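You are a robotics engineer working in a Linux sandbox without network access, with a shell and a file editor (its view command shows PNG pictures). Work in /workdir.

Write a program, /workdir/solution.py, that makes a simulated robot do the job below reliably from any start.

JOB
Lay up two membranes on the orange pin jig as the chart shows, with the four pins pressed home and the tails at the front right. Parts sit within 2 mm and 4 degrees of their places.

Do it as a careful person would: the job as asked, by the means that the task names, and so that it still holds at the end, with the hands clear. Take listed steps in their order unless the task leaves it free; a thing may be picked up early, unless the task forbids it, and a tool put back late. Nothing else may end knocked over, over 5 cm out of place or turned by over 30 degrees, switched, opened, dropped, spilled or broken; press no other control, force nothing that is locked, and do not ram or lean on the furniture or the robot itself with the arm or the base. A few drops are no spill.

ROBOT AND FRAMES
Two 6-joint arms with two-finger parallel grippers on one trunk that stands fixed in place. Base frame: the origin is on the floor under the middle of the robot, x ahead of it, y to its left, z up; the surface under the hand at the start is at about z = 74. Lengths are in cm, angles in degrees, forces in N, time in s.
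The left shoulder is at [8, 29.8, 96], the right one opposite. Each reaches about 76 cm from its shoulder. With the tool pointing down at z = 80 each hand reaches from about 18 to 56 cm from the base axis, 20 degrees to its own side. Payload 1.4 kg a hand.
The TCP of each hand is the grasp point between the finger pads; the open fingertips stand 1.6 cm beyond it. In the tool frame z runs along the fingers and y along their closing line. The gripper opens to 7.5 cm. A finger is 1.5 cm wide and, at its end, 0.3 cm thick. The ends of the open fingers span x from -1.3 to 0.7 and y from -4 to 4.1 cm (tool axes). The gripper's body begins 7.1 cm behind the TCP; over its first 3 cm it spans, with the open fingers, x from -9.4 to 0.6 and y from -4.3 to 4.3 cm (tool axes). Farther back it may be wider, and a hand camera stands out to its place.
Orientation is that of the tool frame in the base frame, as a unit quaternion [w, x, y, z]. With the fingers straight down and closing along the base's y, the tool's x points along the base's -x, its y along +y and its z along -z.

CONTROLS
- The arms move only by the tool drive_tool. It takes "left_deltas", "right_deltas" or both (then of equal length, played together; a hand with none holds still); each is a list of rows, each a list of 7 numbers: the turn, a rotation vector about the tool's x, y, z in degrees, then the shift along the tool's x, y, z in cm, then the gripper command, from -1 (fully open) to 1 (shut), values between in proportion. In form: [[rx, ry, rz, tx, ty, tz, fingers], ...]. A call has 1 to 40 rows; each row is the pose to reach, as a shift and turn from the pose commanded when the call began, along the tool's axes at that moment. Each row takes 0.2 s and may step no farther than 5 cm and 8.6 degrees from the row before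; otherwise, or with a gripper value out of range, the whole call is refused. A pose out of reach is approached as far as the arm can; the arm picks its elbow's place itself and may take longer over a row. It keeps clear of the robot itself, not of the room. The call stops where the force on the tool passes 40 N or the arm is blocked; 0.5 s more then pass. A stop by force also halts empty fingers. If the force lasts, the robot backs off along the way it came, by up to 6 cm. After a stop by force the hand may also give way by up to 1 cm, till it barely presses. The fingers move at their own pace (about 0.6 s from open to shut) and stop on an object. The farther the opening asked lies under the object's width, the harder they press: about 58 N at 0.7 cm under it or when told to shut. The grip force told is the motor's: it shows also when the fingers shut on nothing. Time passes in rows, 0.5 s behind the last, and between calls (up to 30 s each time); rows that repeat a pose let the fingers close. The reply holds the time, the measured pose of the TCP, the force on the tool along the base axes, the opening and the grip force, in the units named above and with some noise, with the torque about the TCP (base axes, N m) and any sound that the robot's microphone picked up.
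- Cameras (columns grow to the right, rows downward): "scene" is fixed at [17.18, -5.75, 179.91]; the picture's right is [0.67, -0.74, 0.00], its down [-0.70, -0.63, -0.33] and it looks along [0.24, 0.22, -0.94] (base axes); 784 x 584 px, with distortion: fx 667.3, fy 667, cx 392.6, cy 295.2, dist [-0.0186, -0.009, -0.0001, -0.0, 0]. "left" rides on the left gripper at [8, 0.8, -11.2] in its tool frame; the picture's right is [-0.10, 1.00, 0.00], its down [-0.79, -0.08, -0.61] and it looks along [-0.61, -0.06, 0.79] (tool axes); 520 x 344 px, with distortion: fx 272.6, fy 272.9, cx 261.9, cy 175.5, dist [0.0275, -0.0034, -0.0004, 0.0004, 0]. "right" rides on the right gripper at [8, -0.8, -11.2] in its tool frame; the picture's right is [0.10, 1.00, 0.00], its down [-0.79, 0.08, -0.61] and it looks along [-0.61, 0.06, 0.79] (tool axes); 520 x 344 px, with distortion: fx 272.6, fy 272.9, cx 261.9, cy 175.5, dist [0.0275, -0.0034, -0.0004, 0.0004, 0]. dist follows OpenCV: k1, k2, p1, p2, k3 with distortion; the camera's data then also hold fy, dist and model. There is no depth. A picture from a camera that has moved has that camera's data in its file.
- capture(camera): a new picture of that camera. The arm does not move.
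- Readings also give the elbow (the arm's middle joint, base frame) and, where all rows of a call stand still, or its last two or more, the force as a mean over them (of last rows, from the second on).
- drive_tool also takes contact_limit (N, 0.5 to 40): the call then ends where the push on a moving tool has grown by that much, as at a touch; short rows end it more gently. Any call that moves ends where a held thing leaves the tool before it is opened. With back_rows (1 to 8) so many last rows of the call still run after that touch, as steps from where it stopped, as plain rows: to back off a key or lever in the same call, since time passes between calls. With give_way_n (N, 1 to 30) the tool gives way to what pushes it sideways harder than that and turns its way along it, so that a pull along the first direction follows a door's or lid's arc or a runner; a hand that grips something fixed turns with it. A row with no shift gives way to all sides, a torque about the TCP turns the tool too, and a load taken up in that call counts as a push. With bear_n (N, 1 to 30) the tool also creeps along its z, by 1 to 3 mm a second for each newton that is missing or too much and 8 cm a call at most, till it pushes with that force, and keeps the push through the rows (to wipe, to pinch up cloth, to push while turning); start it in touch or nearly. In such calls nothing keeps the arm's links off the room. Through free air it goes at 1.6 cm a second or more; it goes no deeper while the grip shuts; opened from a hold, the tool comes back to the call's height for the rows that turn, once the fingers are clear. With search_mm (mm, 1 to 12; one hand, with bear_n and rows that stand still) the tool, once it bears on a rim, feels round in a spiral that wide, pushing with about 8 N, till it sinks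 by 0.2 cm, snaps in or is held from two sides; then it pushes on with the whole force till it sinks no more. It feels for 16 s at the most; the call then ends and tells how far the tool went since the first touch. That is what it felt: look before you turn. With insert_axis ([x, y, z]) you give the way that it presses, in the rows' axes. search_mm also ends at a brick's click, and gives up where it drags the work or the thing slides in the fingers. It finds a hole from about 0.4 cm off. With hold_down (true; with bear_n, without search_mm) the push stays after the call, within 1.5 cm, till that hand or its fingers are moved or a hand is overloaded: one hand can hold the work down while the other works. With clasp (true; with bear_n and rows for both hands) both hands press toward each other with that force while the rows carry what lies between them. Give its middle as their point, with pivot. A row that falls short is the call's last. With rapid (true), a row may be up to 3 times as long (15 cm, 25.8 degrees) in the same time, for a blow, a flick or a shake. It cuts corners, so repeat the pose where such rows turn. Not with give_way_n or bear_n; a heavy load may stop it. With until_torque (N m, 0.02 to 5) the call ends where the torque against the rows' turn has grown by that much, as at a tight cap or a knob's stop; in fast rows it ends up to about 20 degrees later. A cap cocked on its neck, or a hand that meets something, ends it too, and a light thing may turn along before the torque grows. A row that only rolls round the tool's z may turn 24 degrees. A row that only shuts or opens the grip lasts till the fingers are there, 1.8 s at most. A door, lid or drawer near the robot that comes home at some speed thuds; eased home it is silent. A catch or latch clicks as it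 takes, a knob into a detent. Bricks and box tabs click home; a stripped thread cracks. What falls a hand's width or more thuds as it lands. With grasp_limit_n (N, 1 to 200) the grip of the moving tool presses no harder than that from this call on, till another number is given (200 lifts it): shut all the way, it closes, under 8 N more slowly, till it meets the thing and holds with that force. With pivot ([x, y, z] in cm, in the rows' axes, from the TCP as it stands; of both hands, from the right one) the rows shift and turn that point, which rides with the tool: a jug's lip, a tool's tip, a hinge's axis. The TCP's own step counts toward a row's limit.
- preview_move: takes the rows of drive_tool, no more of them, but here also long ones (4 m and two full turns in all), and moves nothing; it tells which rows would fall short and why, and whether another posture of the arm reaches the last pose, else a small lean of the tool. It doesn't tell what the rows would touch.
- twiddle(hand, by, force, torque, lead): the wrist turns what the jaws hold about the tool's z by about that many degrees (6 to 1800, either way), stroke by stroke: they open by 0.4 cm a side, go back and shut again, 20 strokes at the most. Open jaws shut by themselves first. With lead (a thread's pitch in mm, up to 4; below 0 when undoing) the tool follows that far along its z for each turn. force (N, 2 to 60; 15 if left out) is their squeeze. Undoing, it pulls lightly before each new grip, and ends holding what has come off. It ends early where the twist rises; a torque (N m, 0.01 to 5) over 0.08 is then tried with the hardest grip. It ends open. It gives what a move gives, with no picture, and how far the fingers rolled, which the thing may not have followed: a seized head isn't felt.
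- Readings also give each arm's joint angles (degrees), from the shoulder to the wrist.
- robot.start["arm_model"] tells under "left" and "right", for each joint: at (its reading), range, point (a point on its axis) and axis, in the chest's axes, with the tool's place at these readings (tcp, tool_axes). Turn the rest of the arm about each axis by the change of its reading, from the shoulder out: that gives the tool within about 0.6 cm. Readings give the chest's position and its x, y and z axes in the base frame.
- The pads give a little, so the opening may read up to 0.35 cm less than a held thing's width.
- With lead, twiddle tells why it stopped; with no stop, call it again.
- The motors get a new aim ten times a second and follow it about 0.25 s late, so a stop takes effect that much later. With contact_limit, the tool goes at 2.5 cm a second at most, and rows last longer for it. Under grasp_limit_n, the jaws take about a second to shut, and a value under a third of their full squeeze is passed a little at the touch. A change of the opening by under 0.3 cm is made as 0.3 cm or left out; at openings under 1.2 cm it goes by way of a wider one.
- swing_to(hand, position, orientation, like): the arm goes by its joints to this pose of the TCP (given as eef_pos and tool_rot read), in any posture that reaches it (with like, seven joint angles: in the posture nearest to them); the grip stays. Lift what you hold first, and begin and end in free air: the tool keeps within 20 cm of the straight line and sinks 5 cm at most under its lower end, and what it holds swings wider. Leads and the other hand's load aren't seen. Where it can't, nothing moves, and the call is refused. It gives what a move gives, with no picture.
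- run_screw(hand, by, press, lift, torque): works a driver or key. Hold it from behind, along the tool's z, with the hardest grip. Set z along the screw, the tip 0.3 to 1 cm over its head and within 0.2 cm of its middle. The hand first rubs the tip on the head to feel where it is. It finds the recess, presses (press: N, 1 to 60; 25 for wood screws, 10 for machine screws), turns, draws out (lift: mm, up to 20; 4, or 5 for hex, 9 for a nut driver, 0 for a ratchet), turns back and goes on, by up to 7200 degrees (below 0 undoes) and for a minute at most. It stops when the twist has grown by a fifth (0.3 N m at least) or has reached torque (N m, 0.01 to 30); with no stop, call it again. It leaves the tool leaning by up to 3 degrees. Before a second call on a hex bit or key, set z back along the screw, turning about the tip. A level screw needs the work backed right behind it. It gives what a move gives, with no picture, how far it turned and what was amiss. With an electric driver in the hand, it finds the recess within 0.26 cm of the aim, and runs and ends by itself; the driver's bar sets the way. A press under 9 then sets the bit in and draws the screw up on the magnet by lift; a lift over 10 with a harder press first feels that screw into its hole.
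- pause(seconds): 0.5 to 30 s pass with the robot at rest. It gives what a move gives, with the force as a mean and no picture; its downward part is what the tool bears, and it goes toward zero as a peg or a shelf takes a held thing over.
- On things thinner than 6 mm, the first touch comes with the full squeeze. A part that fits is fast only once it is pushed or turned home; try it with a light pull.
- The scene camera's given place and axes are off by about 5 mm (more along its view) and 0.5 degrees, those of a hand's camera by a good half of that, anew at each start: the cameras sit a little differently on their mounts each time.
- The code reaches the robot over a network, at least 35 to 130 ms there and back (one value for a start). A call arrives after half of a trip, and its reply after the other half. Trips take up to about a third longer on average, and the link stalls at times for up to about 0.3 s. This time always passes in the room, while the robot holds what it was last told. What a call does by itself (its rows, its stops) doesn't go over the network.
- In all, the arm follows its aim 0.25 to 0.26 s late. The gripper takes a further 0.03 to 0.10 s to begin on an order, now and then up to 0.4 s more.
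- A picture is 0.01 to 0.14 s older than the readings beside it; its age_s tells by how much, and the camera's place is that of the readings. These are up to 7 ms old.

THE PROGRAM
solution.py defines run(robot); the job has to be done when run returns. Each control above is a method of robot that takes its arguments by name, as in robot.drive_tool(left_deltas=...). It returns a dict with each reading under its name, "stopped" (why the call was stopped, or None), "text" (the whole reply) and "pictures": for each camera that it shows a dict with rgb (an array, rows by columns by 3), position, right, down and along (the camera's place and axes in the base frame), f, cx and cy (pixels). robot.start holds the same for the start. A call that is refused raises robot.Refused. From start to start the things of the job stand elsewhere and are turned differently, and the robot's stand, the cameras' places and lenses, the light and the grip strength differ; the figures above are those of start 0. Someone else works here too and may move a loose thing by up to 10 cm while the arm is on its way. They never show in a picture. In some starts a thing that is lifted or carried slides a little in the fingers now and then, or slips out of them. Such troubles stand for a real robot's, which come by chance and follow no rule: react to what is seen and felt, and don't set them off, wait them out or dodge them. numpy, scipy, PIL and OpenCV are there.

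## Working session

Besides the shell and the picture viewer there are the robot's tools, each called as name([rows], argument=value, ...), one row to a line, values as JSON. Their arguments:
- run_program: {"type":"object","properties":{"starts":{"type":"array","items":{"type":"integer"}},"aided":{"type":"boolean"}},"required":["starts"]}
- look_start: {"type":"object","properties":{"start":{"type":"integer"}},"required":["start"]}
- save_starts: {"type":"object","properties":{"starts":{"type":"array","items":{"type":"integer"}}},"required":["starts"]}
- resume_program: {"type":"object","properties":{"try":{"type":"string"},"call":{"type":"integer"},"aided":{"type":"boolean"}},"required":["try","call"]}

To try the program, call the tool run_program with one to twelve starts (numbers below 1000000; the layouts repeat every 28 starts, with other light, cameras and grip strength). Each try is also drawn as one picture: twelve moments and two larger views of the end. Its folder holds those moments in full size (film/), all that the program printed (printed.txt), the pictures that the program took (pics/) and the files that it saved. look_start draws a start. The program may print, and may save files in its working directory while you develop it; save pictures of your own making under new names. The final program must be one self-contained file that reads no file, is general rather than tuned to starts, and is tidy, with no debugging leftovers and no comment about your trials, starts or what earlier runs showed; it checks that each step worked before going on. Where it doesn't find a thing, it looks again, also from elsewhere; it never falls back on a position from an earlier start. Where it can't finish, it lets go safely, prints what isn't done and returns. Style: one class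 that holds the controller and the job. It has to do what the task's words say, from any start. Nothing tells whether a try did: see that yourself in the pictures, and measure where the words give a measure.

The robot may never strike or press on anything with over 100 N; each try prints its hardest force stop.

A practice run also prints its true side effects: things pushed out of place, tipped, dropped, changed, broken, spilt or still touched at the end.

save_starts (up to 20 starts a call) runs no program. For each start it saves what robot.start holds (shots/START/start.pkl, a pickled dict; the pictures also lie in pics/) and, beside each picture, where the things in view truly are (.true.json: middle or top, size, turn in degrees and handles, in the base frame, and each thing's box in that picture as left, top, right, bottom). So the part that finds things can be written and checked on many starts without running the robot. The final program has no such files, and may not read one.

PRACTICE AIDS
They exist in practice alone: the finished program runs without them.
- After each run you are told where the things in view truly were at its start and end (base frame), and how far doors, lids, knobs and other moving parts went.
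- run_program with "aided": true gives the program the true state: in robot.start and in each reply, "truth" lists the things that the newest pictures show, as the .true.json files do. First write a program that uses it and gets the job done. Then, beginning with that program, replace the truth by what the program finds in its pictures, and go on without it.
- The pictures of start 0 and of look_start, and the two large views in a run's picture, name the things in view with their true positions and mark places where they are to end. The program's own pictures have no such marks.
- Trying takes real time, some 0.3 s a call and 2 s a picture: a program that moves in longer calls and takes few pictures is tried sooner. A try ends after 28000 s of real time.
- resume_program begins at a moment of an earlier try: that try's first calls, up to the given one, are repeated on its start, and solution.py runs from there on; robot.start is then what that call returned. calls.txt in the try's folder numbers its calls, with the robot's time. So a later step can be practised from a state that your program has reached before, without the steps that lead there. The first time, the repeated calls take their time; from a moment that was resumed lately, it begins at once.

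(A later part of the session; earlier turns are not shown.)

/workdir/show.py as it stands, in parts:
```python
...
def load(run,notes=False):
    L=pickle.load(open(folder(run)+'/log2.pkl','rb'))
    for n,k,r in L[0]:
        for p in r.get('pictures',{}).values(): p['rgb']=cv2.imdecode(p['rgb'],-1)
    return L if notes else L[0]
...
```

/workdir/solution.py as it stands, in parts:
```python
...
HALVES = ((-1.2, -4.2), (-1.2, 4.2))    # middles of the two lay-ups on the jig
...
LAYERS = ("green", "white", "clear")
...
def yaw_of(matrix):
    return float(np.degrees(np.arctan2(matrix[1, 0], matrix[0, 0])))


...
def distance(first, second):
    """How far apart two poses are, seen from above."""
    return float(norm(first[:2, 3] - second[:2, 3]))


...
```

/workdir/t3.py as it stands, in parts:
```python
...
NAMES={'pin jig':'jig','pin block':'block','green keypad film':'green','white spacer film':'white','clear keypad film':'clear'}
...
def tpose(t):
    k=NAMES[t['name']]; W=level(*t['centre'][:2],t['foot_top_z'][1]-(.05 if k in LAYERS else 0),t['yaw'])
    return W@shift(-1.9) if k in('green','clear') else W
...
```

```bash
cd /workdir && sed -n 1,430p p3_job.py
```

```text
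# ---------------------------------------------------------------- the job

TRAVEL_Z, CARRY_Z = 81.9, 78.7          # the lowest point of an empty and of a loaded hand between places
BODY_X, BODY_Z = 16.7, 86.0             # the hands keep ahead of the trunk, or above it
FILM_SQUEEZE, FULL_SQUEEZE, PIN_PUSH, DRAG_PUSH = 10, 200, 28, 18
FILM_GAP, PIN_GAP = 7.0, 2.6            # openings of the fingers round a film and a pin
NUDGE = 4.3                             # how far the jig or a rest is pulled to bring it within reach
BUSHES = [shift(*half) @ shift(*hole) for half in HALVES[::-1] for hole in HOLES]
TRIES = 12
LEANS = sorted((abs(roll) / 3 + 2 * abs(pitch), roll, pitch)        # of a film over its pins: cost, roll, pitch
               for roll in (0, 5, -5, 10, -10, 15, -15) for pitch in (0, 3, -3))


class MembraneJob:
    """Drives both arms by what their cameras see, sets the pins and lays up the films."""

    def __init__(self, robot):
        self.robot, self.state = robot, robot.start
        chest = np.array(robot.start["chest position"], float)
        self.hands = [SimpleNamespace(name=name, side=side, arm=arm_geometry(robot.start["arm_model"][name], chest),
                                      error=np.eye(4), gauged=False, parked=False, width=OPEN, load=None, mounts=[])
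                      for name, side in (("left", 1), ("right", -1))]
        for hand in self.hands:
            hand.mount = inv(make_view(robot.start["pictures"][hand.name]).pose) @ self.reading(hand)
            hand.lens = self.see(hand, robot.start)
        self.parts = []
        self.front, self.wall = 30.0, 42.0      # between these x there is table, with nothing tall on it
        self.sockets = []               # where pins may stand: the kind of part, and the pin's foot in its frame
        self.pins = []                  # the bushes whose pins are home
        self.stacks = [[], []]          # the poses of the films on each half, in the jig's frame
        self.seat = None                # the block's pose in the jig's frame, while it stands there

    # ------------------------------------------------------------ moving

    def reading(self, hand):
        w, x, y, z = self.state[hand.name + "_tool_rot"]
        return pose(Rotation.from_quat([x, y, z, w]).as_matrix(), self.state[hand.name + "_eef_pos"])

    def opening(self, hand):
        return self.state[hand.name + "_width"]

    def tool(self, hand):
        """Where the tool is: its reading, less the error that the camera has shown."""
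        read = self.reading(hand)
        return pose(hand.error[:3, :3] @ read[:3, :3], read[:3, 3] + hand.error[:3, 3])

    @staticmethod
    def aim(hand, goal):
        """The reading at which the tool is at `goal`."""
        return pose(hand.error[:3, :3].T @ goal[:3, :3], goal[:3, 3] - hand.error[:3, 3])

    def slack(self, hand, goal, width):
        """Positive where the arm can take this pose, clear of the trunk; in degrees, roughly."""
        aim = self.aim(hand, goal)
        points = apply(aim, hand_points(width))
        gap = np.maximum(points[:, 0] - BODY_X, np.minimum(points[:, 2] - BODY_Z, points[:, 0] - 11)).min()
        return min(joints_for(hand.arm, aim)[1], 10 * gap)

    def overhang(self, points):
        """How far each point lies beyond the free space in front of the chart."""
        return points[:, 0] - self.wall - 0.35 * (points[:, 2] - TABLE_Z)

    def strain(self, hand, goals, width):
        """The cost of working at these poses: none with room to spare, endless beyond the arm's limits."""
        slack = min(self.slack(hand, goal, width) for goal in goals)
        points = apply(goals[0], hand_points(width))
        clear = (self.overhang(points) < 0) | (points[:, 2] < TABLE_Z + 5)
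        aside = self.known("jig") and abs(goals[0][1, 3] - self.known("jig")[0].frame[1, 3]) > 24
        return max(0, 13 - slack) ** 2 / 25 if slack > 1 and (aside or clear.all()) else np.inf

    def within_reach(self, hand, goal, spare=1):
        """The pose itself, or else the nearest one at its height that the arm can take."""
        out = goal[:2, 3] - hand.arm.base[:2]
        for step in sorted(np.arange(-30, 12, 0.75), key=abs):
            moved = shift(*(step * out / norm(out))) @ goal
            if self.slack(hand, moved, hand.width) > spare:
                return moved
        return goal

    def drive(self, hand, goal=None, width=None, step=3.5, wait=0, **options):
        """Move in a straight line; then `wait` rows stand still."""
        hand.width = hand.width if width is None else width
        hand.parked = False
        start = self.reading(hand)
        path = poses_between(hand.arm, start, start if goal is None else self.aim(hand, goal), step)
        rows = [[*rotation_vector(move).tolist(), *move[:3, 3].tolist(), 1 - 2 * hand.width / OPEN]
                for move in inv(start) @ path[:22]]
        self.state = self.robot.drive_tool(**{hand.name + "_deltas": rows + rows[-1:] * wait}, **options)
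        if hand.load and not self.holds(hand, hand.load.kind):
            self.note("slipped", hand.load.kind, self.opening(hand), self.tool(hand)[:3, 3])
            self.unload(hand)
        elif len(path) > len(rows) and not self.state["stopped"] and "out of reach" not in self.state["text"]:
            self.drive(hand, goal, step=step, wait=wait, **options)

    def press(self, hand, force, goal=None, **options):
        """Bear straight down with this force, standing still or on the way to `goal`."""
        downward = self.tool(hand)[:3, :3].T @ (0, 0, -1)
        self.drive(hand, goal, step=0.5, bear_n=force, insert_axis=downward.tolist(), **options)

    def holds(self, hand, kind):
        """Whether a part of this kind is between the shut fingers."""
        return -0.5 < self.opening(hand) - GRIP_WIDTHS[kind] < 0.7

    def unload(self, hand):
        """Note that the load has left the hand, and where."""
        load, hand.load = hand.load, None
        last = self.tool(hand) @ load.frame
        if load.kind in LAYERS:
            self.add(load.kind, flattened(last, PLATE_Z), loose=True)
        elif load.kind == "block":
            self.add("block", flattened(last, (load.origin @ load.frame)[2, 3]))
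        else:
            places = [("block", shift(x, 0, -PIN_DEPTH)) for x in SOCKETS]
            places += [("jig", bush @ shift(z=-0.3)) for index, bush in enumerate(BUSHES) if index not in self.pins]
            self.sockets += [(kind, foot) for kind, foot in places for part in self.known(kind)
                             if distance(part.frame @ foot, last) < 1.5]

    def travel(self, hand, goal, width=None):
        """Go to a pose, above everything that lies on the table and in front of the chart."""
        for other in self.hands:
            if other is not hand and not other.parked and goal[1, 3] * hand.side < 40:
                self.park(other)
        start, load = self.tool(hand), hand.load
        outline, floor = hand_points(OPEN), TRAVEL_Z
        if load:
            outline = np.vstack([hand_points(hand.width), apply(load.frame, footprint(load.kind))])
            floor, width = CARRY_Z, None

        def clearing(poses, back):
            points = np.vstack([apply(tool, outline) for tool in poses])
            return shift(-back * max(0.0, self.overhang(points).max() + 1), 0, max(0.0, floor - points[:, 2].min()))

        way = [clearing([end], False) @ end for end in (start, goal)]
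        if distance(start, goal) > 12 or norm(rotation_vector(inv(start) @ goal)) > 25:
            ends = [self.within_reach(hand, clearing([end], True) @ end) for end in way]
            way[1:1] = clearing(poses_between(hand.arm, *ends, 4), True) @ ends
        for count, point in enumerate(way + [goal]):
            point = self.within_reach(hand, point)
            move = inv(self.tool(hand)) @ point
            if hand.load is load and (norm(move[:3, 3]) > 0.8 or norm(rotation_vector(move)) > 3):
                self.drive(hand, point, width if count else None)
        if width is not None and abs(self.opening(hand) - width) > 0.3:
            self.drive(hand, width=width, wait=1)

    def rise(self, hand, height):
        self.drive(hand, shift(z=height) @ self.tool(hand), step=1.0)

    def let_go(self, hand, width):
        if hand.load:
            self.unload(hand)
        self.drive(hand, width=width, wait=2)
        self.rise(hand, 3)

    def put_down(self, hand):
        """Set the load down at its resting place; False if it left the hand before."""
        if hand.load:
            self.rise(hand, 1)
        if hand.load:
            self.travel(hand, shift(z=2.5) @ hand.load.origin)
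        if hand.load:
            self.gauge(hand, self.see(hand))
            self.drive(hand, shift(z=0.1) @ hand.load.origin, step=0.5, wait=1)
        if not hand.load:
            return False
        self.let_go(hand, min(OPEN, self.opening(hand) + 1.5))
        return True

    def park(self, hand):
        if not hand.parked:
            self.travel(hand, shift(25, 45 * hand.side, 98) @ DOWN)
            hand.parked = True

    # ------------------------------------------------------------ looking

    def see(self, hand, reply=None):
        """A picture of a hand's camera.  The first few with open fingers show how it sits on its mount."""
        view = make_view((reply or self.robot.capture(camera=hand.name))["pictures"][hand.name])
        view.tool = hand.mount
        if len(hand.mounts) < 5 and not hand.load and self.opening(hand) > FILM_GAP - 0.2:
            mount = find_fingers(view, self.opening(hand))
            if mount is not None:
                hand.mounts.append(mount[:3, 3])
                view.tool = hand.mount = pose(mount[:3, :3], np.median(hand.mounts, axis=0))
        view.pose = self.tool(hand) @ inv(view.tool)
        hide_fingers(view, view.tool, self.opening(hand))
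        if hand.load and hand.load.kind in LAYERS:
            self.measure_load(hand.load, view)
        return view

    def measure_load(self, load, view):
        """See whether the held film has slid in the fingers, and hide it in the picture."""
        fits = []
        for tip, sink in ((0, 0), (0, -0.5), (5, 0), (-5, 0), (10, 0), (-10, 0), (17, 0), (-17, 0)):
            tipped = shift(z=1.1) @ turn(y=tip) @ shift(z=-1.1)
            fit = track(view, view.tool @ tipped @ load.frame @ shift(z=sink), MODELS[load.kind],
                        (2, 4, 1, 0.4, 0.15, 0.4), signed=False)
            if fit and fit.fit > 0.5:
                fit.score -= abs(tip) + 6 * abs(sink)
                fits.append(fit)
        fit = best_fit(fits)
        self.note("load", load.kind, *(("fit %.2f" % fit.fit, np.array(fit.share), (inv(view.tool @ load.frame) @ fit.frame)[:3, 3], rotation_vector(inv(view.tool @ load.frame) @ fit.frame)) if fit else ("not seen",)))
        if fit:
            load.frame = inv(view.tool) @ fit.frame
        hide(view, view.tool @ load.frame, MODELS[load.kind][:, :3])

    def add(self, kind, frame, loose=False):
        self.parts.append(SimpleNamespace(kind=kind, frame=frame, loose=loose, moved=0.0))
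        return self.parts[-1]

    def forget(self, part):
        self.parts = [other for other in self.parts if other is not part]

    def known(self, *kinds):
        return [part for part in self.parts if part.kind in kinds]

    def rest_under(self, film):
        return next((rest for rest in self.known("rest") if covers("rest", inv(rest.frame) @ film.frame[:, 3])), None)

    def lacking(self, kind):
        """How many parts of this kind the job still needs and has not found."""
        if kind in LAYERS:
            held = sum(hand.load.kind == kind for hand in self.hands if hand.load)
            return sum(len(stack) <= LAYERS.index(kind) for stack in self.stacks) - len(self.known(kind)) - held
        return 1 - len(self.known(kind)) - (kind == "block" and self.seat is not None)

    def survey(self, view, middle, radius, spread=0):
        """Note the parts in a picture that have not been found yet."""
        for part in self.known("jig", "block", *LAYERS):
            hide(view, inv(view.pose) @ part.frame, footprint(part.kind, 1))
        for kind in ("jig", "white", "green", "clear", "block"):
            height = REST_Z if kind in LAYERS else PLATE_Z
            while self.lacking(kind) > 0:
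                fit = find(view, kind, level(*middle, height, 0), radius, np.arange(-180, 180, 4.0),
                           self.model_of(kind, np.array([0, 0, 100])), spread)
                self.note("survey", kind, fit and (round(fit.fit, 2), round(fit.shown, 2), (view.pose @ fit.frame)[:3, 3], yaw_of(view.pose @ fit.frame)))
                if not fit or (min(fit.fit, fit.shown) < 0.8 if kind == "block" else fit.fit < 0.62 or fit.shown < 0.5):
                    break
                self.add(kind, flattened(view.pose @ fit.frame, height), kind in LAYERS and bool(self.known("rest")))
                hide(view, fit.frame, footprint(kind))

    def look_around(self, *kinds):
        """Look with the scene camera, then with the hands, till the parts of these kinds are found."""
        for hand in self.hands:
            self.park(hand)
        self.survey(make_view(self.robot.capture(camera="scene")["pictures"]["scene"]), (46, 10), (30, 60))
        for x, y, side in [(x, y, side) for y in (8, 38) for side in (1, -1) for x in (26, 38)]:
            if all(self.lacking(kind) <= 0 for kind in kinds):
                return
            hand = self.hands[side < 0]
            self.travel(hand, shift(x, side * y, 98) @ DOWN, OPEN)
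            self.survey(self.see(hand), (x + 10, side * y), (22, 28), 4)
        lost = [kind for kind in kinds if self.lacking(kind) > 0]
        if lost:
            raise RuntimeError("could not find: " + ", ".join(lost))

    def part(self, kind):
        if not self.known(kind):
            self.look_around(kind)
        return self.known(kind)[0]

    def model_of(self, kind, eye):
        """The edges of a part as seen from `eye`; on the jig, laid films take the place of what they cover."""
        model = MODELS[kind]
        for height in (0, 0.6, 1.2) if kind == "jig" and self.seat is not None else ():
            sight = model[:, :3] + (eye - model[:, :3]) * height / eye[2]
            model = model[~covers("block", apply(inv(self.seat), sight).T, 0.5)]
        for (x, y), stack in zip(HALVES, self.stacks if kind == "jig" else ()):
            if stack:
                covered = (abs(model[:, 1] - y) < 3.0) & (model[:, 0] - x > -9.1) & (model[:, 5] != OUTLINE)
                top = min(len(stack), 2) - 1
                model = np.vstack([model[~covered], laid_edges(LAYERS[top], stack[top])])
        return model

    def hide_twins(self, view, film):
        """Hide the other films of a film's kind, laid or not."""
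        twins = [other.frame for other in self.known(film.kind) if other is not film]
        twins += [jig.frame @ frame for jig in self.known("jig") for stack in self.stacks
                  for frame in stack[LAYERS.index(film.kind):][:1]]
        for frame in twins:
            hide(view, inv(view.pose) @ frame, footprint(film.kind))

    def measure(self, hand, part, view=None):
        """Find a part with a hand's camera.  The tilt and height of the jig or block show the arm's error."""
        view = view or self.see(hand)
        if part.kind == "pin":
            return self.measure_pin(hand, part, view)
        yaws = np.arange(-44, 45, 4.0)
        if part.kind in LAYERS or (part.kind == "jig" and not self.pins):
            yaws = np.r_[yaws, yaws + 180]
        if part.loose:
            self.hide_twins(view, part)
        fit, model = None, self.model_of(part.kind, (inv(part.frame) @ view.pose)[:3, 3])
        for spread in (0, 5, 10) if part.loose else (0, 5):
            if not fit or fit.fit < 0.85:
                fit = best_fit([fit, find(view, part.kind, part.frame, (12, 12), yaws, model, spread)])
        if not fit or fit.fit < 0.55 or fit.hit.sum() < 30:
            self.note("measure failed", hand.name, part.kind, fit and (fit.fit, fit.hit.sum()))
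            return False
        seen, tcp = view.pose @ fit.frame, self.tool(hand)[:3, 3]
        found = flattened(seen, part.frame[2, 3])
        if part.kind in LAYERS:
            correction = np.eye(4)
        elif tilt_of(seen) > 4 + 25 * (fit.fit - 0.6):
            self.note("measure failed by tilt", hand.name, part.kind, fit.fit, tilt_of(seen))
            return False
        elif not hand.gauged and distance(found, part.frame) < 5 and abs(yaw_of(inv(found) @ part.frame)) < 9:
            correction = part.frame @ inv(seen)
        else:
            correction = shift(*tcp) @ pose((found @ inv(seen))[:3, :3]) @ shift(*-tcp)
            correction[2, 3] += (found - correction @ seen)[2, 3]
        self.note("measure", hand.name, part.kind, "fit %.2f n %d" % (fit.fit, fit.hit.sum()), np.array(fit.share), "tilt %.1f" % tilt_of(seen), "d", apply(correction, tcp) - tcp, "moved", (inv(part.frame) @ correction @ seen)[:3, 3], "%.1f" % yaw_of(inv(part.frame) @ correction @ seen), "at", (correction @ seen)[:3, 3], "%.0f" % yaw_of(correction @ seen))
        hand.error = pose(correction[:3, :3] @ hand.error[:3, :3], hand.error[:3, 3] + apply(correction, tcp) - tcp)
        hand.gauged, part.frame = True, correction @ seen
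        view.pose = self.tool(hand) @ inv(view.tool)
        if part.kind == "jig":
            self.wall = max(self.wall, part.frame[0, 3] + EXTENTS["jig"][2] + 2)
        return True

    def shows(self, hand, tool, part):
        """Whether a hand's camera has enough of a part in its picture when the tool is at this pose."""
        points = apply(hand.mount @ inv(tool) @ part.frame, MODELS[part.kind][:, :3])
        return in_sight(hand.lens, project(hand.lens, points)).sum() > 80

    def gauge(self, hand, view):
        """Learn the arm's error here from the jig or the block, where the picture shows enough of one."""
        for part in self.known("jig", "block"):
            if self.shows(hand, self.tool(hand), part) and self.measure(hand, part, view):
                return

    def look_at(self, hand, part):
        """Measure a part from a good height and give the picture; forget the part if it is not there."""
        above = flattened(part.frame, part.frame[2, 3]) @ turn(z=bearing(hand.arm, part.frame)) @ shift(-2)
        for aside, height in ((0, 12), (35, 15), (-35, 15)):
            self.travel(hand, self.within_reach(hand, above @ grip_pose(0, height, aside, 10), 14), OPEN)
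            view = self.see(hand)
            if self.measure(hand, part, view):
                return view
        self.forget(part)
        if part.kind == "jig":
            hand.error, hand.gauged = np.eye(4), False
        return None

    def approach(self, hand, part, grip, width):
        """Lower the empty hand to `grip` (a pose in the part's frame), or onto what the part lies on.

        Gives up where the part is not where the grip was planned for."""
        planned, gap = part.frame, np.inf
        self.travel(hand, shift(z=7) @ part.frame @ grip, width)
        for count, height in enumerate((2.2, 0, 0, 0, 0)):
            if not self.measure(hand, part):
                self.look_at(hand, part)
                return False
            moved, goal = inv(planned) @ part.frame, part.frame @ grip
            if norm(moved[:2, 3]) > 2.5 or norm(rotation_vector(moved)) > 9 or self.slack(hand, goal, width) < -1:
                return False
            miss, last_gap = inv(goal) @ self.tool(hand), gap
            gap, aside = (self.tool(hand) - goal)[2, 3], distance(self.tool(hand), goal)
            blocked = count > 2 and gap > max(0.25, last_gap - 0.15)
            if (abs(gap) < 0.2 and aside < 0.2 and norm(rotation_vector(miss)) < 1.5) or blocked or count == 4:
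                break
            self.drive(hand, shift(z=height) @ goal, step=1.5, wait=1)
        self.note("approached", count, "%.2f %.2f" % (gap, aside), rotation_vector(miss), blocked, self.state[hand.name + "_force"])
        return aside < 0.5

    # ------------------------------------------------------------ sliding things over the table

    def overlap(self, part, frame):
        """The area that a part at this pose, with a margin, shares with the other things that stand on the table."""
        corners = np.float32(apply(frame, footprint(part.kind, 0.7))[:, :2])
        return sum(cv2.intersectConvexConvex(corners, np.float32(apply(other.frame, footprint(other.kind))[:, :2]))[0]
                   for other in self.known("jig", "block", "rest") if other is not part)

    def has_room(self, part, goal):
        """Whether a part can slide to a pose without running into anything or off the table."""
        before, after = (apply(frame, footprint(part.kind))[:, 0].max() for frame in (part.frame, goal))
        return goal[0, 3] > self.front + 4 and after < max(self.wall - 0.5, before) and all(
            self.overlap(part, part.frame + share * (goal - part.frame)) < self.overlap(part, part.frame) + 0.1
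            for share in (0.25, 0.5, 0.75, 1))

    def stroke(self, part, spots, way, force=None):
        """Lower the shut fingertips to one of these spots of a part and move them along `way`.

        With a `force` they bear down meanwhile.  False if no hand can reach so far."""
        choices = []
        for hand, spot, heading, pitch in itertools.product(self.hands, spots, range(0, 360, 45), (0, 15, 30)):
            grip = spot @ grip_pose(0, 0, heading, pitch)
            strain = max(self.strain(hand, [shift(*move, height) @ part.frame @ grip for height in (0, 3)], 0)
                         for move in ((0, 0), way))
            blind = sum(not self.shows(hand, shift(z=height) @ part.frame @ grip, part) for height in (0, 7))
            aside = abs(wrap(heading - bearing(hand.arm, part.frame @ spot)))
            choices.append((strain + 1.5 * blind + pitch / 15 + aside / 60 + hand.parked, hand, grip))
        cost, hand, grip = min(choices, key=lambda choice: choice[0])
        if cost > 6:
            return False
        self.note("stroke", part.kind, hand.name, grip[:3, 3], way, "%.1f" % cost)
        if self.approach(hand, part, grip, 0):
            start, rest = part.frame, part.kind in LAYERS and self.rest_under(part)
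            mates = [rest] + [film for film in self.known(*LAYERS) if self.rest_under(film) is rest] if rest else []
            if force:
                self.press(hand, force, wait=5)
                self.press(hand, force, shift(*way) @ self.tool(hand))
            else:
                self.drive(hand, shift(*way) @ part.frame @ grip, step=0.6)
            self.note("  force", self.state[hand.name + "_force"])
            self.drive(hand, shift(*(-0.5 * way / norm(way)), 4) @ self.tool(hand), step=1.0)
            if not self.measure(hand, part):
                self.look_at(hand, part)
            move = flattened(part.frame, 0) @ inv(flattened(start, 0))
            self.note("pull", (part.frame - start)[:3, 3], "%.1f" % yaw_of(move))
            for mate in mates:
                mate.frame = mate.frame if mate is part else move @ mate.frame
        return True

    def push_jig(self, goal):
        """Push the jig by its edges to a pose, each time with the stroke that brings it nearest."""
        def cost(frame):
            gap = distance(frame, goal)
            return max(0, abs(yaw_of(inv(frame) @ goal)) - 3) + gap + 0.2 * gap ** 2

        # Each edge spot has its x toward the jig.
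        spots = [turn(z=angle) @ shift(-depth, share * (width - 2.3)) for share in (-1, 0, 1)
                 for angle, depth, width in ((0, 13, 8.8), (90, 8.8, 13), (180, 13, 8.8), (270, 8.8, 13))]
        fingers, failures = SimpleNamespace(kind="pin"), [0] * len(spots)
        for _ in range(3 * TRIES):
            jig, strokes = self.part("jig"), []
            before = cost(jig.frame)
            self.note("haul", (goal - jig.frame)[:2, 3], "%.0f" % yaw_of(inv(jig.frame) @ goal))
            for index, spot in enumerate(spots):
```

```bash
cd /workdir && sed -n 431,849p p3_job.py
```

```text
                start = jig.frame @ spot @ shift(-1.9)
                for angle, length in itertools.product((-25, 0, 25), (1, 2, 3, 5, 7, 10)):
                    way = length * (start @ turn(z=angle))[:2, 0]
                    frame = pushed_jig(jig.frame, spot, way)
                    if (cost(frame) < before - 1.5 * 3 ** failures[index] and start[0, 3] < self.wall
                            and not self.overlap(fingers, start) and self.has_room(jig, frame)):
                        strokes.append((cost(frame), index, way + 1.2 * start[:2, 0]))
            used = next((index for _, index, way in sorted(strokes, key=lambda stroke: stroke[0])
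                         if self.stroke(jig, [spots[index] @ shift(-1.9, 0, -0.7)], way)), None)
            if used is None:
                return
            failures[used] += cost(jig.frame) > before - 1

    def move_block(self, goal):
        """Lift the block and set it down at `goal`, either way round."""
        grips = [grip_pose(0, -0.7, heading, pitch) for pitch in (0, 15, -15) for heading in (0, 180)]
        for _ in range(4):
            block = self.part("block")
            if distance(block.frame, goal) < 1.5:
                return
            _, hand, grip, end = min(
                ((hand.parked + self.strain(hand, [block.frame @ grip, end @ grip], OPEN), hand, grip, end)
                 for hand, grip, end in itertools.product(self.hands, grips, (goal, goal @ turn(z=180)))),
                key=lambda choice: choice[0] + abs(yaw_of(inv(block.frame) @ choice[3])) / 90)
            if self.approach(hand, block, grip, OPEN):
                self.forget(block)
                hand.load = SimpleNamespace(kind="block", frame=inv(grip), origin=end @ grip)
                self.drive(hand, width=0, wait=3, grasp_limit_n=FULL_SQUEEZE)
                self.put_down(hand)
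                self.look_at(hand, self.part("block"))

    def turn_jig(self):
        """Turn the jig round till its tails' end lies to the right.  The block, which is in the way, rides on it."""
        jig_home, block_home = self.part("jig").frame, self.part("block").frame
        self.move_block(jig_home @ shift(HALVES[0][0], HOLES[0][1], PLATE_Z - TABLE_Z))
        block = self.part("block")
        if covers("jig", inv(self.part("jig").frame) @ block.frame[:, 3]):
            self.seat = inv(self.part("jig").frame) @ block.frame
            self.forget(block)
        room = min(self.wall - JIG_RADIUS - 1.5, self.front + JIG_RADIUS - 3)
        for x in (room, jig_home[0, 3]):
            self.push_jig(level(x, *jig_home[1:3, 3], JIG_YAW))
        if self.seat is not None:
            self.add("block", self.part("jig").frame @ self.seat)
            self.seat = None
            self.move_block(block_home)

    def way_nearer(self, part, shoulder, length):
        """The pose at this distance to which a part can slide that is nearest to a shoulder; None if none gains much."""
        goals = [shift(*(length * turn(z=angle)[:2, 0])) @ part.frame for angle in range(0, 360, 15)]
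        return min((goal for goal in goals if length > 1.5 and self.has_room(part, goal)
                    and distance(goal, shoulder) < distance(part.frame, shoulder) - length / 3),
                   key=lambda goal: distance(goal, shoulder), default=None)

    def ease(self, plan):
        """Slide a film that is hard to bring, or else the jig, a little toward the nearer arm; False if neither helps."""
        film, jig, rest = plan.film, self.part("jig"), self.rest_under(plan.film)
        shoulder = min((shift(*hand.arm.base) for hand in self.hands), key=lambda base: distance(base, film.frame))
        part, guide, spots = film, film, [shift(x) for x in (0, -6, 6)]
        if rest:
            part = rest
            guide = min(self.known(*LAYERS), key=lambda mate: distance(mate.frame, rest.frame))
            spots = [inv(guide.frame) @ rest.frame @ shift(0, y, -1.3) for y in (-4.5, 4.5)]
        goal = self.way_nearer(part, shoulder, NUDGE - part.moved)
        if plan.cost > 5 and distance(film.frame, shoulder) > 50 and goal is not None:
            self.note("ease", part.kind, (goal - part.frame)[:2, 3], plan.cost)
            start, way = part.frame, (goal - part.frame)[:2, 3]
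            if self.stroke(guide, spots, way * (1 + 0.7 / norm(way)), DRAG_PUSH):
                part.moved += max(0.7, distance(start, part.frame)) if rest else 0.3
                return True
        goal = self.way_nearer(jig, shoulder, NUDGE - jig.moved)
        if plan.cost > 10 and goal is not None:
            self.note("ease", "jig", (goal - jig.frame)[:2, 3], plan.cost)
            jig.moved = NUDGE
            self.push_jig(goal)
            return True
        return False

    # ------------------------------------------------------------ pins

    def hide_parts(self, view):
        """Hide everything known that stands on the table, with the pins on it."""
        for part in self.known("jig", "block", "rest", *LAYERS):
            top, frame = footprint(part.kind, 0.5), inv(view.pose) @ part.frame
            hide(view, frame, np.vstack([top, top - (0, 0, part.frame[2, 3] - TABLE_Z)]))
            if part.kind in ("jig", "block"):
                hide(view, frame, np.vstack([top, top * (0.75, 0.6, 0) + (0, 0, 2.2)]))

    def measure_pin(self, hand, pin, view):
        self.gauge(hand, view)
        self.hide_parts(view)
        foot, score = find_pin(view, pin.frame[:2, 3], (3, 3), 0.05)
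        self.note("measure pin", foot, score)
        if score > 0.45:
            pin.frame = shift(*foot)
        return score > 0.45

    def look_for_pins(self):
        """Search the table for a pin that is not in the block."""
        centre = self.part("jig").frame[:2, 3]
        for x, y in [(x, centre[1] + y) for y in (0, -16, 16, -32, 32) for x in (centre[0] - 18, centre[0] - 6)]:
            hand = self.hands[int(y < 0)]
            self.travel(hand, self.within_reach(hand, shift(x, y, TABLE_Z) @ grip_pose(0, 14, 0), 10), PIN_GAP)
            view = self.see(hand)
            self.gauge(hand, view)
            self.hide_parts(view)
            foot, score = find_pin(view, ((self.front + self.wall) / 2, y), ((self.wall - self.front) / 2, 18), 0.2)
            self.note("stray", foot, score)
            if score > 0.5 and self.look_at(hand, self.add("pin", shift(*foot))):
                self.sockets.append(("pin", np.eye(4)))
                return True
        return False

    def pin_heading(self, hand, place, pitch, in_row=False):
        """The cost of the best way to face an upright pin at `place`, and its heading there."""
        choices = []
        for aside in range(-105, 106, 15):
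            heading = bearing(hand.arm, place) + aside
            goals = [place @ grip_pose(0, height, heading, pitch) for height in (0.5, 3.5)]
            lengthwise = in_row * abs(np.cos(np.radians(heading)))
            choices.append((abs(aside) / 90 + lengthwise + self.strain(hand, goals, PIN_GAP), heading))
        return min(choices)

    def plan_pin(self, bush):
        """The easiest way to bring one of the pins to a bush."""
        plans = []
        for hand, pitch in itertools.product(self.hands, (0, 10, 20, 28, 35)):
            cost = self.pin_heading(hand, self.part("jig").frame @ bush, pitch)[0] + abs(pitch - 10) / 10
            for index, (kind, foot) in enumerate(self.sockets if np.isfinite(cost) else ()):
                top = foot @ shift(z=PIN_DEPTH)
                extra, heading = self.pin_heading(hand, self.part(kind).frame @ top, pitch, kind == "block")
                plans.append(SimpleNamespace(cost=cost + extra - 0.5 * (not hand.parked), hand=hand, pitch=pitch,
                                             socket=index, grip=top @ grip_pose(0, 0.5, heading, pitch)))
        return min((plan for plan in plans if np.isfinite(plan.cost)), key=lambda plan: plan.cost, default=None)

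    def take_pin(self, plan):
        hand, (kind, foot) = plan.hand, self.sockets[plan.socket]
        part = self.part(kind)
        if not self.approach(hand, part, plan.grip, PIN_GAP):
            return
        self.drive(hand, width=0, wait=3, grasp_limit_n=FULL_SQUEEZE)
        del self.sockets[plan.socket]
        if kind == "pin":
            self.forget(part)
        if not self.holds(hand, "pin"):
            self.note("empty", self.opening(hand))
            self.let_go(hand, PIN_GAP)
            return
        if kind != "pin":
            self.measure(hand, part)
        foot = inv(self.tool(hand)) @ part.frame @ foot
        self.note("pin", foot[:3, 3], foot[:3, 2], self.opening(hand))
        upward = turn(y=np.degrees(np.arctan2(foot[0, 2], foot[2, 2])))
        hand.load = SimpleNamespace(kind="pin", frame=shift(foot[0, 3], 0, foot[2, 3]) @ upward, origin=self.tool(hand))
        self.rise(hand, 2.5)

    def press_pin(self, hand, bush, pitch):
        """Feel the held pin into a bush and press it till it snaps home."""
        jig, pin = self.part("jig"), hand.load
        heading = self.pin_heading(hand, jig.frame @ bush, pitch)[1]
        spots = np.array(list(itertools.product(np.linspace(-0.5, 0.5, 21), repeat=2)))
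        chances = 1 / (1 + (spots ** 2).sum(1) / 0.15 ** 2) ** 2

        def over(spot, height):
            return jig.frame @ bush @ level(*spot, height, heading) @ inv(pin.frame)

        def look():
            if hand.load and self.measure(hand, jig):
                return (inv(jig.frame @ bush) @ self.tool(hand) @ pin.frame)[:3, 3]
            return None

        self.travel(hand, over((0, 0), CARRY_Z - PLATE_Z))
        foot = look()
        if foot is None or norm(foot[:2]) > 3:
            return False
        for attempt in range(TRIES):
            spot = spots[chances.argmax()]
            for height in (1.3, 0.5, 0.3, 0.25, 0.2, 0.2)[attempt > 0:]:
                if foot is None or foot[2] < -0.15 or (0.08 < foot[2] < 0.5 and norm(foot[:2] - spot) < 0.1):
                    break
                self.drive(hand, over(spot, height), step=1.5, wait=1)
                foot = look()
            self.note("over bush", spot, foot)
            for _ in range(2):
                if foot is not None and foot[2] > -0.15:
                    self.drive(hand, over(spot, -0.35), step=0.3, wait=1)
                    foot = look()
                    self.note("pecked", foot, self.state[hand.name + "_force"])
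            if foot is None:
                return False
            if foot[2] < -0.15 or attempt % 4 == 3:
                self.press(hand, PIN_PUSH, wait=9, search_mm=4)
                snapped = "snap" in self.state["text"]
                foot = look()
                self.note("pressed", snapped, foot)
                if foot is None or snapped or foot[2] < 0.15 - PIN_DEPTH:
                    return snapped or foot is not None
            chances *= 1 - 0.9 * np.exp(-((spots - foot[:2]) ** 2).sum(1) / 0.13 ** 2)
            self.rise(hand, 1.2 - foot[2])
            foot = look()
        return False

    def set_pin(self, index):
        """Bring a pin to this bush and press it home."""
        plan = None
        for _ in range(TRIES):
            if plan and plan.hand.load:
                self.look_at(plan.hand, self.part("jig"))
            else:
                self.sockets = [(kind, foot) for kind, foot in self.sockets if kind != "pin" or self.known("pin")]
                if not self.sockets and not (self.known("rest") and self.look_for_pins()):
                    self.sockets = [("block", shift(x, 0, -PIN_DEPTH)) for x in SOCKETS]
                plan = self.plan_pin(BUSHES[index])
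                if plan is None:
                    break
                self.note("pin plan", index, 0, plan.hand.name, plan.pitch, plan.socket, round(plan.cost, 1))
                self.take_pin(plan)
            if plan.hand.load and self.press_pin(plan.hand, BUSHES[index], plan.pitch):
                self.pins.append(index)
                self.let_go(plan.hand, PIN_GAP)
                return
        raise RuntimeError("a pin could not be set")

    # ------------------------------------------------------------ films

    def half(self, index):
        return self.part("jig").frame @ shift(*HALVES[index])

    def waiting(self, kind):
        """The halves on which a film of this kind comes next."""
        return [index for index, stack in enumerate(self.stacks) if len(stack) == LAYERS.index(kind)]

    def plan_lean(self, hand, place, grip):
        """The cost of the best lean of a film, held by `grip`, over a place, and that lean as a pose."""
        best = (np.inf, np.eye(4))
        for cost, roll, pitch in LEANS:
            lean = shift(y=HOLES[0][1]) @ turn(roll, pitch) @ shift(y=-HOLES[0][1])
            cost += 8 * max(0.0, dip(lean @ grip) - 1.3)
            if cost < best[0] and abs((lean @ grip)[2, 1]) < 0.27:
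                cost += self.strain(hand, [place @ shift(z=height) @ lean @ grip for height in (1, 3)], FILM_GAP)
                best = min(best, (cost, lean), key=lambda entry: entry[0])
        return best

    def plan_film(self, hand, film, index):
        """The easiest grip with which a hand can take a film to a half of the jig."""
        best = SimpleNamespace(cost=np.inf, film=film, index=index)
        if max(distance(frame, shift(*hand.arm.base)) for frame in (film.frame, self.half(index))) > 70:
            return best
        grips = sorted((abs(x) / 3 + abs(pitch) / 10 + abs(roll) / (0.3 if film.loose else 2) + (depth < 0.8),
                        x, depth, heading, pitch, roll)
                       for x in (0, -2.5, 2.5, -5, 5) for depth in (0.55, 0.85)[:2 - film.loose] for heading in (0, 180)
                       for pitch in (0, 10, 20, 28, -10, -20) for roll in (0, 5, -5, 10, -10))
        for cost, x, depth, heading, pitch, roll in grips:
            if cost >= best.cost:
                break
            grip = grip_pose(x, abs(roll) / 60 - depth, heading, pitch, roll)
            cost += self.strain(hand, [shift(z=height) @ film.frame @ grip for height in (0, 2)], FILM_GAP)
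            if cost < best.cost:
                cost += self.plan_lean(hand, self.half(index), grip)[0]
            if cost < best.cost:
                best = SimpleNamespace(cost=cost, film=film, index=index, hand=hand, grip=grip)
                best.text = (x, depth, heading, pitch, roll)  # dev
        return best

    def plan_layer(self, kind):
        """A plan for each film of this kind that is still to be laid, the easiest first."""
        choices = [[min((self.plan_film(hand, film, index) for hand in self.hands), key=lambda plan: plan.cost)
                    for film, index in zip(self.known(kind), order)]
                   for order in itertools.permutations(self.waiting(kind))]
        plans = min(choices, key=lambda plans: sum(
            min(plan.cost, 100) + distance(shift(*self.hands[int(plan.film.frame[1, 3] < self.half(0)[1, 3])].arm.base),
                                           self.half(plan.index)) * (not np.isfinite(plan.cost)) for plan in plans))
        return sorted(plans, key=lambda plan: (not plan.film.loose, plan.cost))

    def take_film(self, plan):
        hand, film = plan.hand, plan.film
        if not self.approach(hand, film, plan.grip, FILM_GAP):
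            return
        self.drive(hand, width=0, wait=3, grasp_limit_n=FILM_SQUEEZE)
        if not self.holds(hand, film.kind):
            self.note("empty grip", self.opening(hand))
            self.let_go(hand, FILM_GAP)
            film.loose = True
            return
        self.forget(film)
        frame = inv(self.tool(hand)) @ film.frame
        frame = shift(y=-(frame @ shift(inv(frame)[0, 3]))[1, 3]) @ frame
        hand.load = SimpleNamespace(kind=film.kind, frame=frame, origin=self.tool(hand))
        self.see(hand)
        self.rise(hand, 2)

    def thread_film(self, hand, index):
        """Line the held film up over a half and lower its holes onto the pins."""
        jig, film = self.part("jig"), hand.load

        def over(height):
            lean = self.plan_lean(hand, self.half(index), inv(film.frame))[1]
            return self.half(index) @ shift(z=height) @ lean @ inv(film.frame)

        def look():
            if hand.load and self.measure(hand, jig):
                self.note("holes", (apply(inv(self.half(index)) @ self.tool(hand) @ film.frame, np.c_[HOLES, (0, 0)]) - np.c_[HOLES, (0, 0)]).ravel())
                return holes_off(inv(self.half(index)) @ self.tool(hand) @ film.frame)
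            return None

        self.travel(hand, over(CARRY_Z - PLATE_Z + 1))
        for attempt in range(TRIES):
            off = look()
            if off is None or off.aside > 4:
                return False
            if off.aside > 0.15 + 0.02 * attempt or off.lower > 3.1:
                self.drive(hand, over(2.7), step=1.5, wait=1)
                continue
            low = max(0.6, dip(shift(z=-PLATE_Z) @ over(0)) + 0.2)
            for _ in range(2):
                self.drive(hand, over(low), step=0.5, wait=1)
                off = look()
                if off is None:
                    return False
                if off.aside > 0.35 or off.upper < low + 0.3:
                    break
            if off.aside < 0.35 and off.upper < max(1.85, low + 0.3):
                return True
            self.rise(hand, 2.3)
        return False

    def laid_pose(self, view, kind, index):
        """The pose on the jig of a film that the picture shows flat on the pins of a half; or None."""
        place, fits = inv(view.pose) @ self.half(index) @ shift(z=0.08 * (LAYERS.index(kind) + 1)), []
        for left, right in ((0, 0), (1.9, 0), (0, 1.9), (1.9, 1.9)):
            guess = place @ shift(z=(left + right) / 2) @ turn(y=3.6 * (left - right))
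            fit = track(view, guess, MODELS[kind], (3, 3, 2, 0.5, 0.5, 0.5), signed=False)
            self.note("  laid?", left, right, fit and (round(fit.fit, 2), round(fit.score), np.array(fit.share), np.array(list(vars(holes_off(inv(place) @ fit.frame)).values())), kind_fits(view, fit.frame, kind), tab_is_missing(view, fit.frame)))
            if fit and fit.fit > (0.6 if left or right else 0.5) and kind_fits(view, fit.frame, kind):
                fits += [] if kind == "clear" and tab_is_missing(view, fit.frame) else [fit]
        fit = best_fit(fits)
        off = fit and holes_off(inv(place) @ fit.frame)
        self.note("laid", kind, "fit %.2f" % (fit.fit if fit else 0), off and np.array(list(vars(off).values())), "[]" * (not fit))
        if not fit or off.aside > 0.5 or off.upper > 0.9:
            return None
        return flattened(inv(self.part("jig").frame) @ view.pose @ fit.frame, 0.08 * (LAYERS.index(kind) + 1))

    def check_film(self, hand, film):
        """Look at a film that has left the hand.  It joins a stack if it lies flat on the pins."""
        for index in self.waiting(film.kind):
            for _ in range(2 if distance(film.frame, self.half(index)) < 4 else 0):
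                view = self.look_at(hand, self.part("jig"))
                frame = view and self.laid_pose(view, film.kind, index)
                if frame is not None:
                    self.stacks[index].append(frame)
                    self.forget(film)
                    return True
                hand = self.hands[hand is self.hands[0]]
        self.look_at(hand, film)
        return False

    def lay_film(self, kind):
        """Bring one film of this kind onto a half that waits for it."""
        for _ in range(TRIES):
            if self.lacking(kind) > 0:
                self.look_around(kind)
            plan = self.plan_layer(kind)[0]
            while self.ease(plan):
                if self.lacking(kind) > 0:
                    self.look_around(kind)
                plan = self.plan_layer(kind)[0]
            if not np.isfinite(plan.cost):
                break
            self.note("film plan", kind, plan.hand.name, plan.index, plan.text, plan.film.loose, round(plan.cost, 1))
            hand = plan.hand
            self.take_film(plan)
            for _ in range(3):
                if hand.load and self.thread_film(hand, plan.index):
                    self.let_go(hand, 6.6)
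                elif hand.load:
                    self.look_at(hand, self.part("jig"))
            self.put_down(hand)
            if any(film.loose and self.check_film(hand, film) for film in self.known(kind)):
                return
        raise RuntimeError(f"a {kind} film could not be laid")

    # ------------------------------------------------------------ the whole job

    def prepare(self):
        """Find everything, and let each hand learn its error from the jig."""
        self.look_around("jig", "block", *LAYERS)
        for green in self.known("green"):
            films = [min(self.known(kind), key=lambda film: distance(film.frame, green.frame)) for kind in LAYERS]
            self.add("rest", level(*np.mean([film.frame[:3, 3] for film in films], 0), yaw_of(green.frame)))
        for hand in self.hands[::-1]:
            for _ in range(3):
                if self.look_at(hand, self.part("jig")):
                    break
        self.wall = max(self.wall, apply(self.part("jig").frame, footprint("jig"))[:, 0].max() + 2)
        self.front = min(apply(part.frame, footprint(part.kind))[:, 0].min() for part in self.known("block", "rest"))
        self.sockets = [("block", shift(x, 0, -PIN_DEPTH)) for x in SOCKETS]

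    def jig_is_turned(self):
        return abs(wrap(yaw_of(self.part("jig").frame) - JIG_YAW)) > 45

    def run(self):
        try:
            self.prepare()
            for index in range(len(BUSHES)):
                self.set_pin(index)
            if self.jig_is_turned():
                self.turn_jig()
            for kind in LAYERS:
                while self.waiting(kind):
                    self.lay_film(kind)
        except (RuntimeError, self.robot.Refused) as trouble:
            print("Not finished:", trouble)
        for hand in self.hands:
            self.put_down(hand)
            self.park(hand)


def run(robot):
    MembraneJob(robot).run()
```

```bash
cd /workdir && cat t22.py t3.py show.py rep.py; ls runs | tr '\n' ' '; nproc
```

```text
from solution import *
from show import load,grid
from t3 import logview,corrected,draw
L,N=load('27_6',True); ims=[]
for k,n in enumerate(N):
    if n[1]=='measure' and n[0] in (183,187,189,197,203,402,432,436,462,466,470):
        v=logview(L,n[0]); h=0 if v.hand=='left' else 1
        v.tool=n[5][h]; corrected(v,n[2][h][0]); ld=n[2][h][1]
        if not ld: continue
        hide(v,v.tool@ld[1],MODELS[ld[0]][:,:3])
        J=[f for kk,f in n[3] if kk=='jig'][0]
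        job=MembraneJob.__new__(MembraneJob); job.stacks=n[4]; job.seat=None
        m=job.model_of('jig',None); out=[]
        for dx in (-1.9,0,1.9):
            f=track(v,inv(v.pose)@J@shift(dx),m,(1.5,1.5,8,2,2,.6)); f=track(v,f.frame,m,(1.5,1.5,8,2,2,.6)); out.append('%.0f (%.2f, %.2f)'%(f.score,f.fit,(inv(J)@v.pose@f.frame)[0,3]))
            if n[0]==189 and dx<=0: ims.append(draw(v,[(f,m)],1.5))
        print(n[0],ld[0],out)
grid(ims,2)
import sys,time,json,pickle
from core import *
from PIL import Image
np.set_printoptions(precision=2,suppress=True,linewidth=200)
NAMES={'pin jig':'jig','pin block':'block','green keypad film':'green','white spacer film':'white','clear keypad film':'clear'}
def truth(s):
    T={}
    for c in ['scene','left','right']:
        for t in json.load(open(f'shots/{s}/pics/000_{c}.true.json'))['things']:
            if t['name'] in NAMES: T[(t['name'],tuple(t['centre']))]=t
    return [(NAMES[t['name']],tpose(t)) for t in T.values()]
def tpose(t):
    k=NAMES[t['name']]; W=level(*t['centre'][:2],t['foot_top_z'][1]-(.05 if k in LAYERS else 0),t['yaw'])
    return W@shift(-1.9) if k in('green','clear') else W
def toolpose(r,h):
    q=r[h+'_tool_rot']; return pose(Rotation.from_quat(list(q[1:])+[q[0]]).as_matrix(),r[h+'_eef_pos'])
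def draw(view,fits,scale=2):
    im=cv2.resize(view.rgb.astype(np.uint8),None,fx=scale,fy=scale,interpolation=cv2.INTER_CUBIC)
    for f,m in fits:
        uv=project(view,apply(f.frame,m[:,:3]))
        for u,h,s in zip(uv,f.hit,f.seen):
            if s: cv2.circle(im,tuple(int(round((a+.5)*scale-.5)) for a in u),1,(0,255,255) if h else (255,0,255),-1)
    return im
def logview(L,i):
    """view of log entry i with the read tool pose"""
    h=L[i][1]['camera']; v=make_view(L[i][2]['pictures'][h])
    if h!='scene':
        r=[x[2] for x in L[:i] if 'left_eef_pos' in x[2]][-1]; v.read=toolpose(r,h); v.tool=inv(v.pose)@v.read; v.width=r[h+'_width']; hide_fingers(v,v.tool,v.width)
    v.hand=h
    return v
def corrected(v,err):
    v.pose=pose(err[:3,:3]@v.read[:3,:3],v.read[:3,3]+err[:3,3])@inv(v.tool); return v
if __name__=='__main__':
  for s in range(0,28):
    d=pickle.load(open(f'shots/{s}/start.pkl','rb')); T=truth(s)
    for h in ['left','right']:
        v=make_view(d['pictures'][h]); hide_fingers(v,inv(v.pose)@toolpose(d,h),7.5)
        for k,W in T:
            M=inv(v.pose)@W; m=MODELS[k]
            vis=in_sight(v,project(v,apply(M,m[:,:3]))).mean()
            if vis<.7 or k not in('jig','green'): continue
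            t=time.time(); c=[]
            for a in(-3,0,3):
              for b in (-3,0,3):
                C=v.pose.copy(); C[:3,:3]=turn(a,b)[:3,:3]@C[:3,:3]
                c+=search(v,inv(C)@W,m,(5,5),np.arange(-9,10,3.),2)
            c.sort(key=lambda x:-x[0]); fs=[f for f in (track(v,M,m) for _,M in c[:5]) if f]
            f=max(fs,key=lambda f:f.score); C=W@inv(f.frame)
            E=C@inv(v.pose); tp=toolpose(d,h)[:3,3]
            print(s,h[0],k,'%.2f %.2f'%(c[0][0],f.fit),np.array(f.share),'tcp',apply(E,tp)-tp,'rot',rotation_vector(E),'%.1fs'%(time.time()-t))
# python3 show.py RUN[_START] cols scale [crop x0,y0,x1,y1] idx...
import sys,pickle,glob,numpy as np,cv2
def folder(run):
    a=str(run).split('_'); return glob.glob(f'/workdir/runs/{int(a[0]):03d}_start{a[1] if len(a)>1 else "*"}')[0]
def load(run,notes=False):
    L=pickle.load(open(folder(run)+'/log2.pkl','rb'))
    for n,k,r in L[0]:
        for p in r.get('pictures',{}).values(): p['rgb']=cv2.imdecode(p['rgb'],-1)
    return L if notes else L[0]
def grid(ims,cols,out='/workdir/pics/a.png'):
    h=max(i.shape[0] for i in ims); w=max(i.shape[1] for i in ims)
    M=np.zeros((h*((len(ims)+cols-1)//cols),w*cols,3),np.uint8)
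    for k,i in enumerate(ims): M[h*(k//cols):h*(k//cols)+i.shape[0],w*(k%cols):w*(k%cols)+i.shape[1]]=i
    cv2.imwrite(out,M[...,::-1])
if __name__=='__main__':
    L=load(sys.argv[1]); cols=int(sys.argv[2]); sc=float(sys.argv[3]); a=sys.argv[4:]; crop=None
    if ',' in a[0]: crop=list(map(int,a.pop(0).split(',')))
    ims=[]
    for i in a:
        if ':' in i: r,i=i.split(':'); L=load(r)
        i=int(i)
        while L[i][0]!='capture': i+=1
        im=np.array(list(L[i][2]['pictures'].values())[0]['rgb'])
        if crop: im=im[crop[1]:crop[3],crop[0]:crop[2]]
        im=cv2.resize(im,None,fx=sc,fy=sc,interpolation=cv2.INTER_CUBIC if sc>=1 else cv2.INTER_AREA); cv2.putText(im,str(i),(3,16),0,.55,(255,255,0),2); ims.append(im)
    grid(ims,cols)
"""python3 rep.py RUN : a digest of each try"""
import sys,glob,re,numpy as np
for f in sorted(glob.glob('/workdir/runs/%03d_start*'%int(sys.argv[1])),key=lambda f:int(f.split('start')[1])):
    L=open(f+'/out.txt').read().split('\n'); print('==',f.split('/')[-1],L[-2])
    pins=[];line=''
    for l in L:
        w=l.split()
        if len(w)<2: continue
        if w[1:3]==['pin','plan']: pins.append(w[5][0]+':')
        elif w[1]=='over': pins[-1]+='o'
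        elif w[1]=='pecked': pins[-1]+='.'
        elif w[1]=='pressed': pins[-1]+='S' if w[2]=='True' else 'p'
    print('  pins',' '.join(pins))
    looks=0
    for l in L:
        w=l.split()
        if len(w)<2: continue
        if w[1]=='holes': looks+=1; last=l[l.index('['):]
        if w[1:3]==['film','plan']: print('  ',l.replace('film plan ',''),end='' ); looks=0; last=''
        elif w[1]=='laid': print(' | looks',looks,re.sub(r' +',' ',last),'->',w[4],re.sub(r' +',' ',l[l.rindex('['):]))
        elif w[1] in('slipped','empty','stray','hung','haul','pull','ease','stroke') or 'failed' in l or 'not seen' in l or l.startswith(('Not','Trace')) or ('#' in l and not re.search('snap|click|search|sank|bear|felt',l)): print('\n    !',l[:200],end='')
    print()
003_start2 004_start25 005_start16 006_start8 007_start3 008_start8 009_start8 010_start8 011_start8 012_start3 013_start8 014_start8 015_start8 016_start8 017_start8 018_start2 019_start0 019_start1 019_start3 019_start4 019_start5 019_start6 019_start7 019_start9 020_start0 020_start1 020_start10 020_start11 020_start12 020_start3 020_start5 020_start6 020_start7 020_start9 021_start25 022_start21 022_start25 023_start1 023_start13 023_start14 023_start3 023_start7 023_start9 024_start15 024_start2 024_start21 024_start25 025_start2 025_start21 025_start25 026_start2 026_start21 026_start25 027_start12 027_start15 027_start19 027_start2 027_start21 027_start6 028_start12 029_start12 2
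```

```bash
cd /workdir && cat > t23.py <<'E'
from solution import *
from show import load
from t3 import tpose,NAMES
for run in ('27_6','27_19','27_21','23_7','23_9','23_14'):
    L,N=load(run,True)
    T=L[-1][2].get('truth')
    if not T: print(run,'no truth'); continue
    T=T['things'] if isinstance(T,dict) else T
    J=[tpose(t) for t in T if t['name']=='pin jig'][0]
    st=N[-1][4]
    for i,s in enumerate(st):
        for k,f in zip(LAYERS,s):
            c=[inv(J)@tpose(t) for t in T if NAMES.get(t['name'])==k]
            c=min(c,key=lambda m:distance(m,f))
            print(run,i,k,'est',f[:2,3]-HALVES[i],'%.1f'%yaw_of(f),'true',c[:2,3]-HALVES[i],'%.1f'%yaw_of(c))
E
python3 t23.py
```

```text
27_6 0 green est [-0.1   0.07] 0.1 true [-0. -0.] 0.0
27_6 0 white est [ 0.01 -0.03] -0.3 true [ 0. -0.] 0.0
27_6 1 green est [0.02 0.07] -0.1 true [0.  0.1] 0.0
27_6 1 white est [0.02 0.1 ] -0.5 true [0.1 0.1] 0.0
27_6 1 clear est [-0.07  0.1 ] -0.6 true [0. 0.] 0.0
27_19 0 green est [-0.08  0.1 ] -0.1 true [-0. -0.] 0.0
27_19 0 white est [0.02 0.04] -0.2 true [ 0.1 -0.1] 0.0
27_19 1 green est [-0.03  0.07] -0.1 true [-0. -0.] 0.0
27_19 1 white est [0.03 0.  ] -0.2 true [ 0.1 -0.1] 0.0
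27_19 1 clear est [ 0.14 -0.07] 0.8 true [ 0.1 -0. ] 0.0
27_21 0 green est [-0.1   0.13] -0.1 true [-0.05 -0.03] 0.0
27_21 0 white est [0.02 0.05] 0.3 true [-0.05  0.04] 0.0
27_21 1 green est [0.04 0.09] -0.0 true [-0.05  0.08] 0.0
27_21 1 white est [-0.01  0.02] -0.2 true [-0.06 -0.05] 0.0
27_21 1 clear est [-0.09 -0.02] -0.7 true [-0.05 -0.02] 0.0
23_7 0 green est [0.01 0.  ] -0.1 true [-0. -0.] 0.0
23_7 0 white est [-0.01  0.03] -0.2 true [0.  0.1] 0.0
23_7 1 green est [-0.05 -0.07] 0.0 true [-0.  0.] 0.0
23_7 1 white est [-0.05 -0.08] -0.2 true [-0.1  0. ] 0.0
23_7 1 clear est [ 0.13 -0.08] 0.0 true [-0.  0.] 0.0
23_9 0 green est [0. 0.] 0.4 true [-0.09  0.01] -0.0
23_9 0 white est [0.01 0.  ] 0.3 true [-0.03 -0.04] -0.0
23_9 1 green est [ 0.05 -0.04] -0.1 true [ 0.   -0.06] -0.0
23_9 1 white est [-0.07 -0.03] -0.2 true [-0.04 -0.09] -0.0
23_9 1 clear est [ 0.15 -0.01] 0.5 true [ 0.   -0.06] -0.0
23_14 0 green est [-0.04  0.06] 0.0 true [0.  0.1] 0.0
23_14 0 white est [-0.03 -0.  ] 0.1 true [ 0. -0.] 0.0
23_14 1 green est [-0.03 -0.04] 0.1 true [0.  0.1] 0.0
23_14 1 white est [-0.01 -0.02] 0.0 true [0.1 0. ] 0.0
23_14 1 clear est [-0.06 -0.04] -0.1 true [0. 0.] 0.0
```

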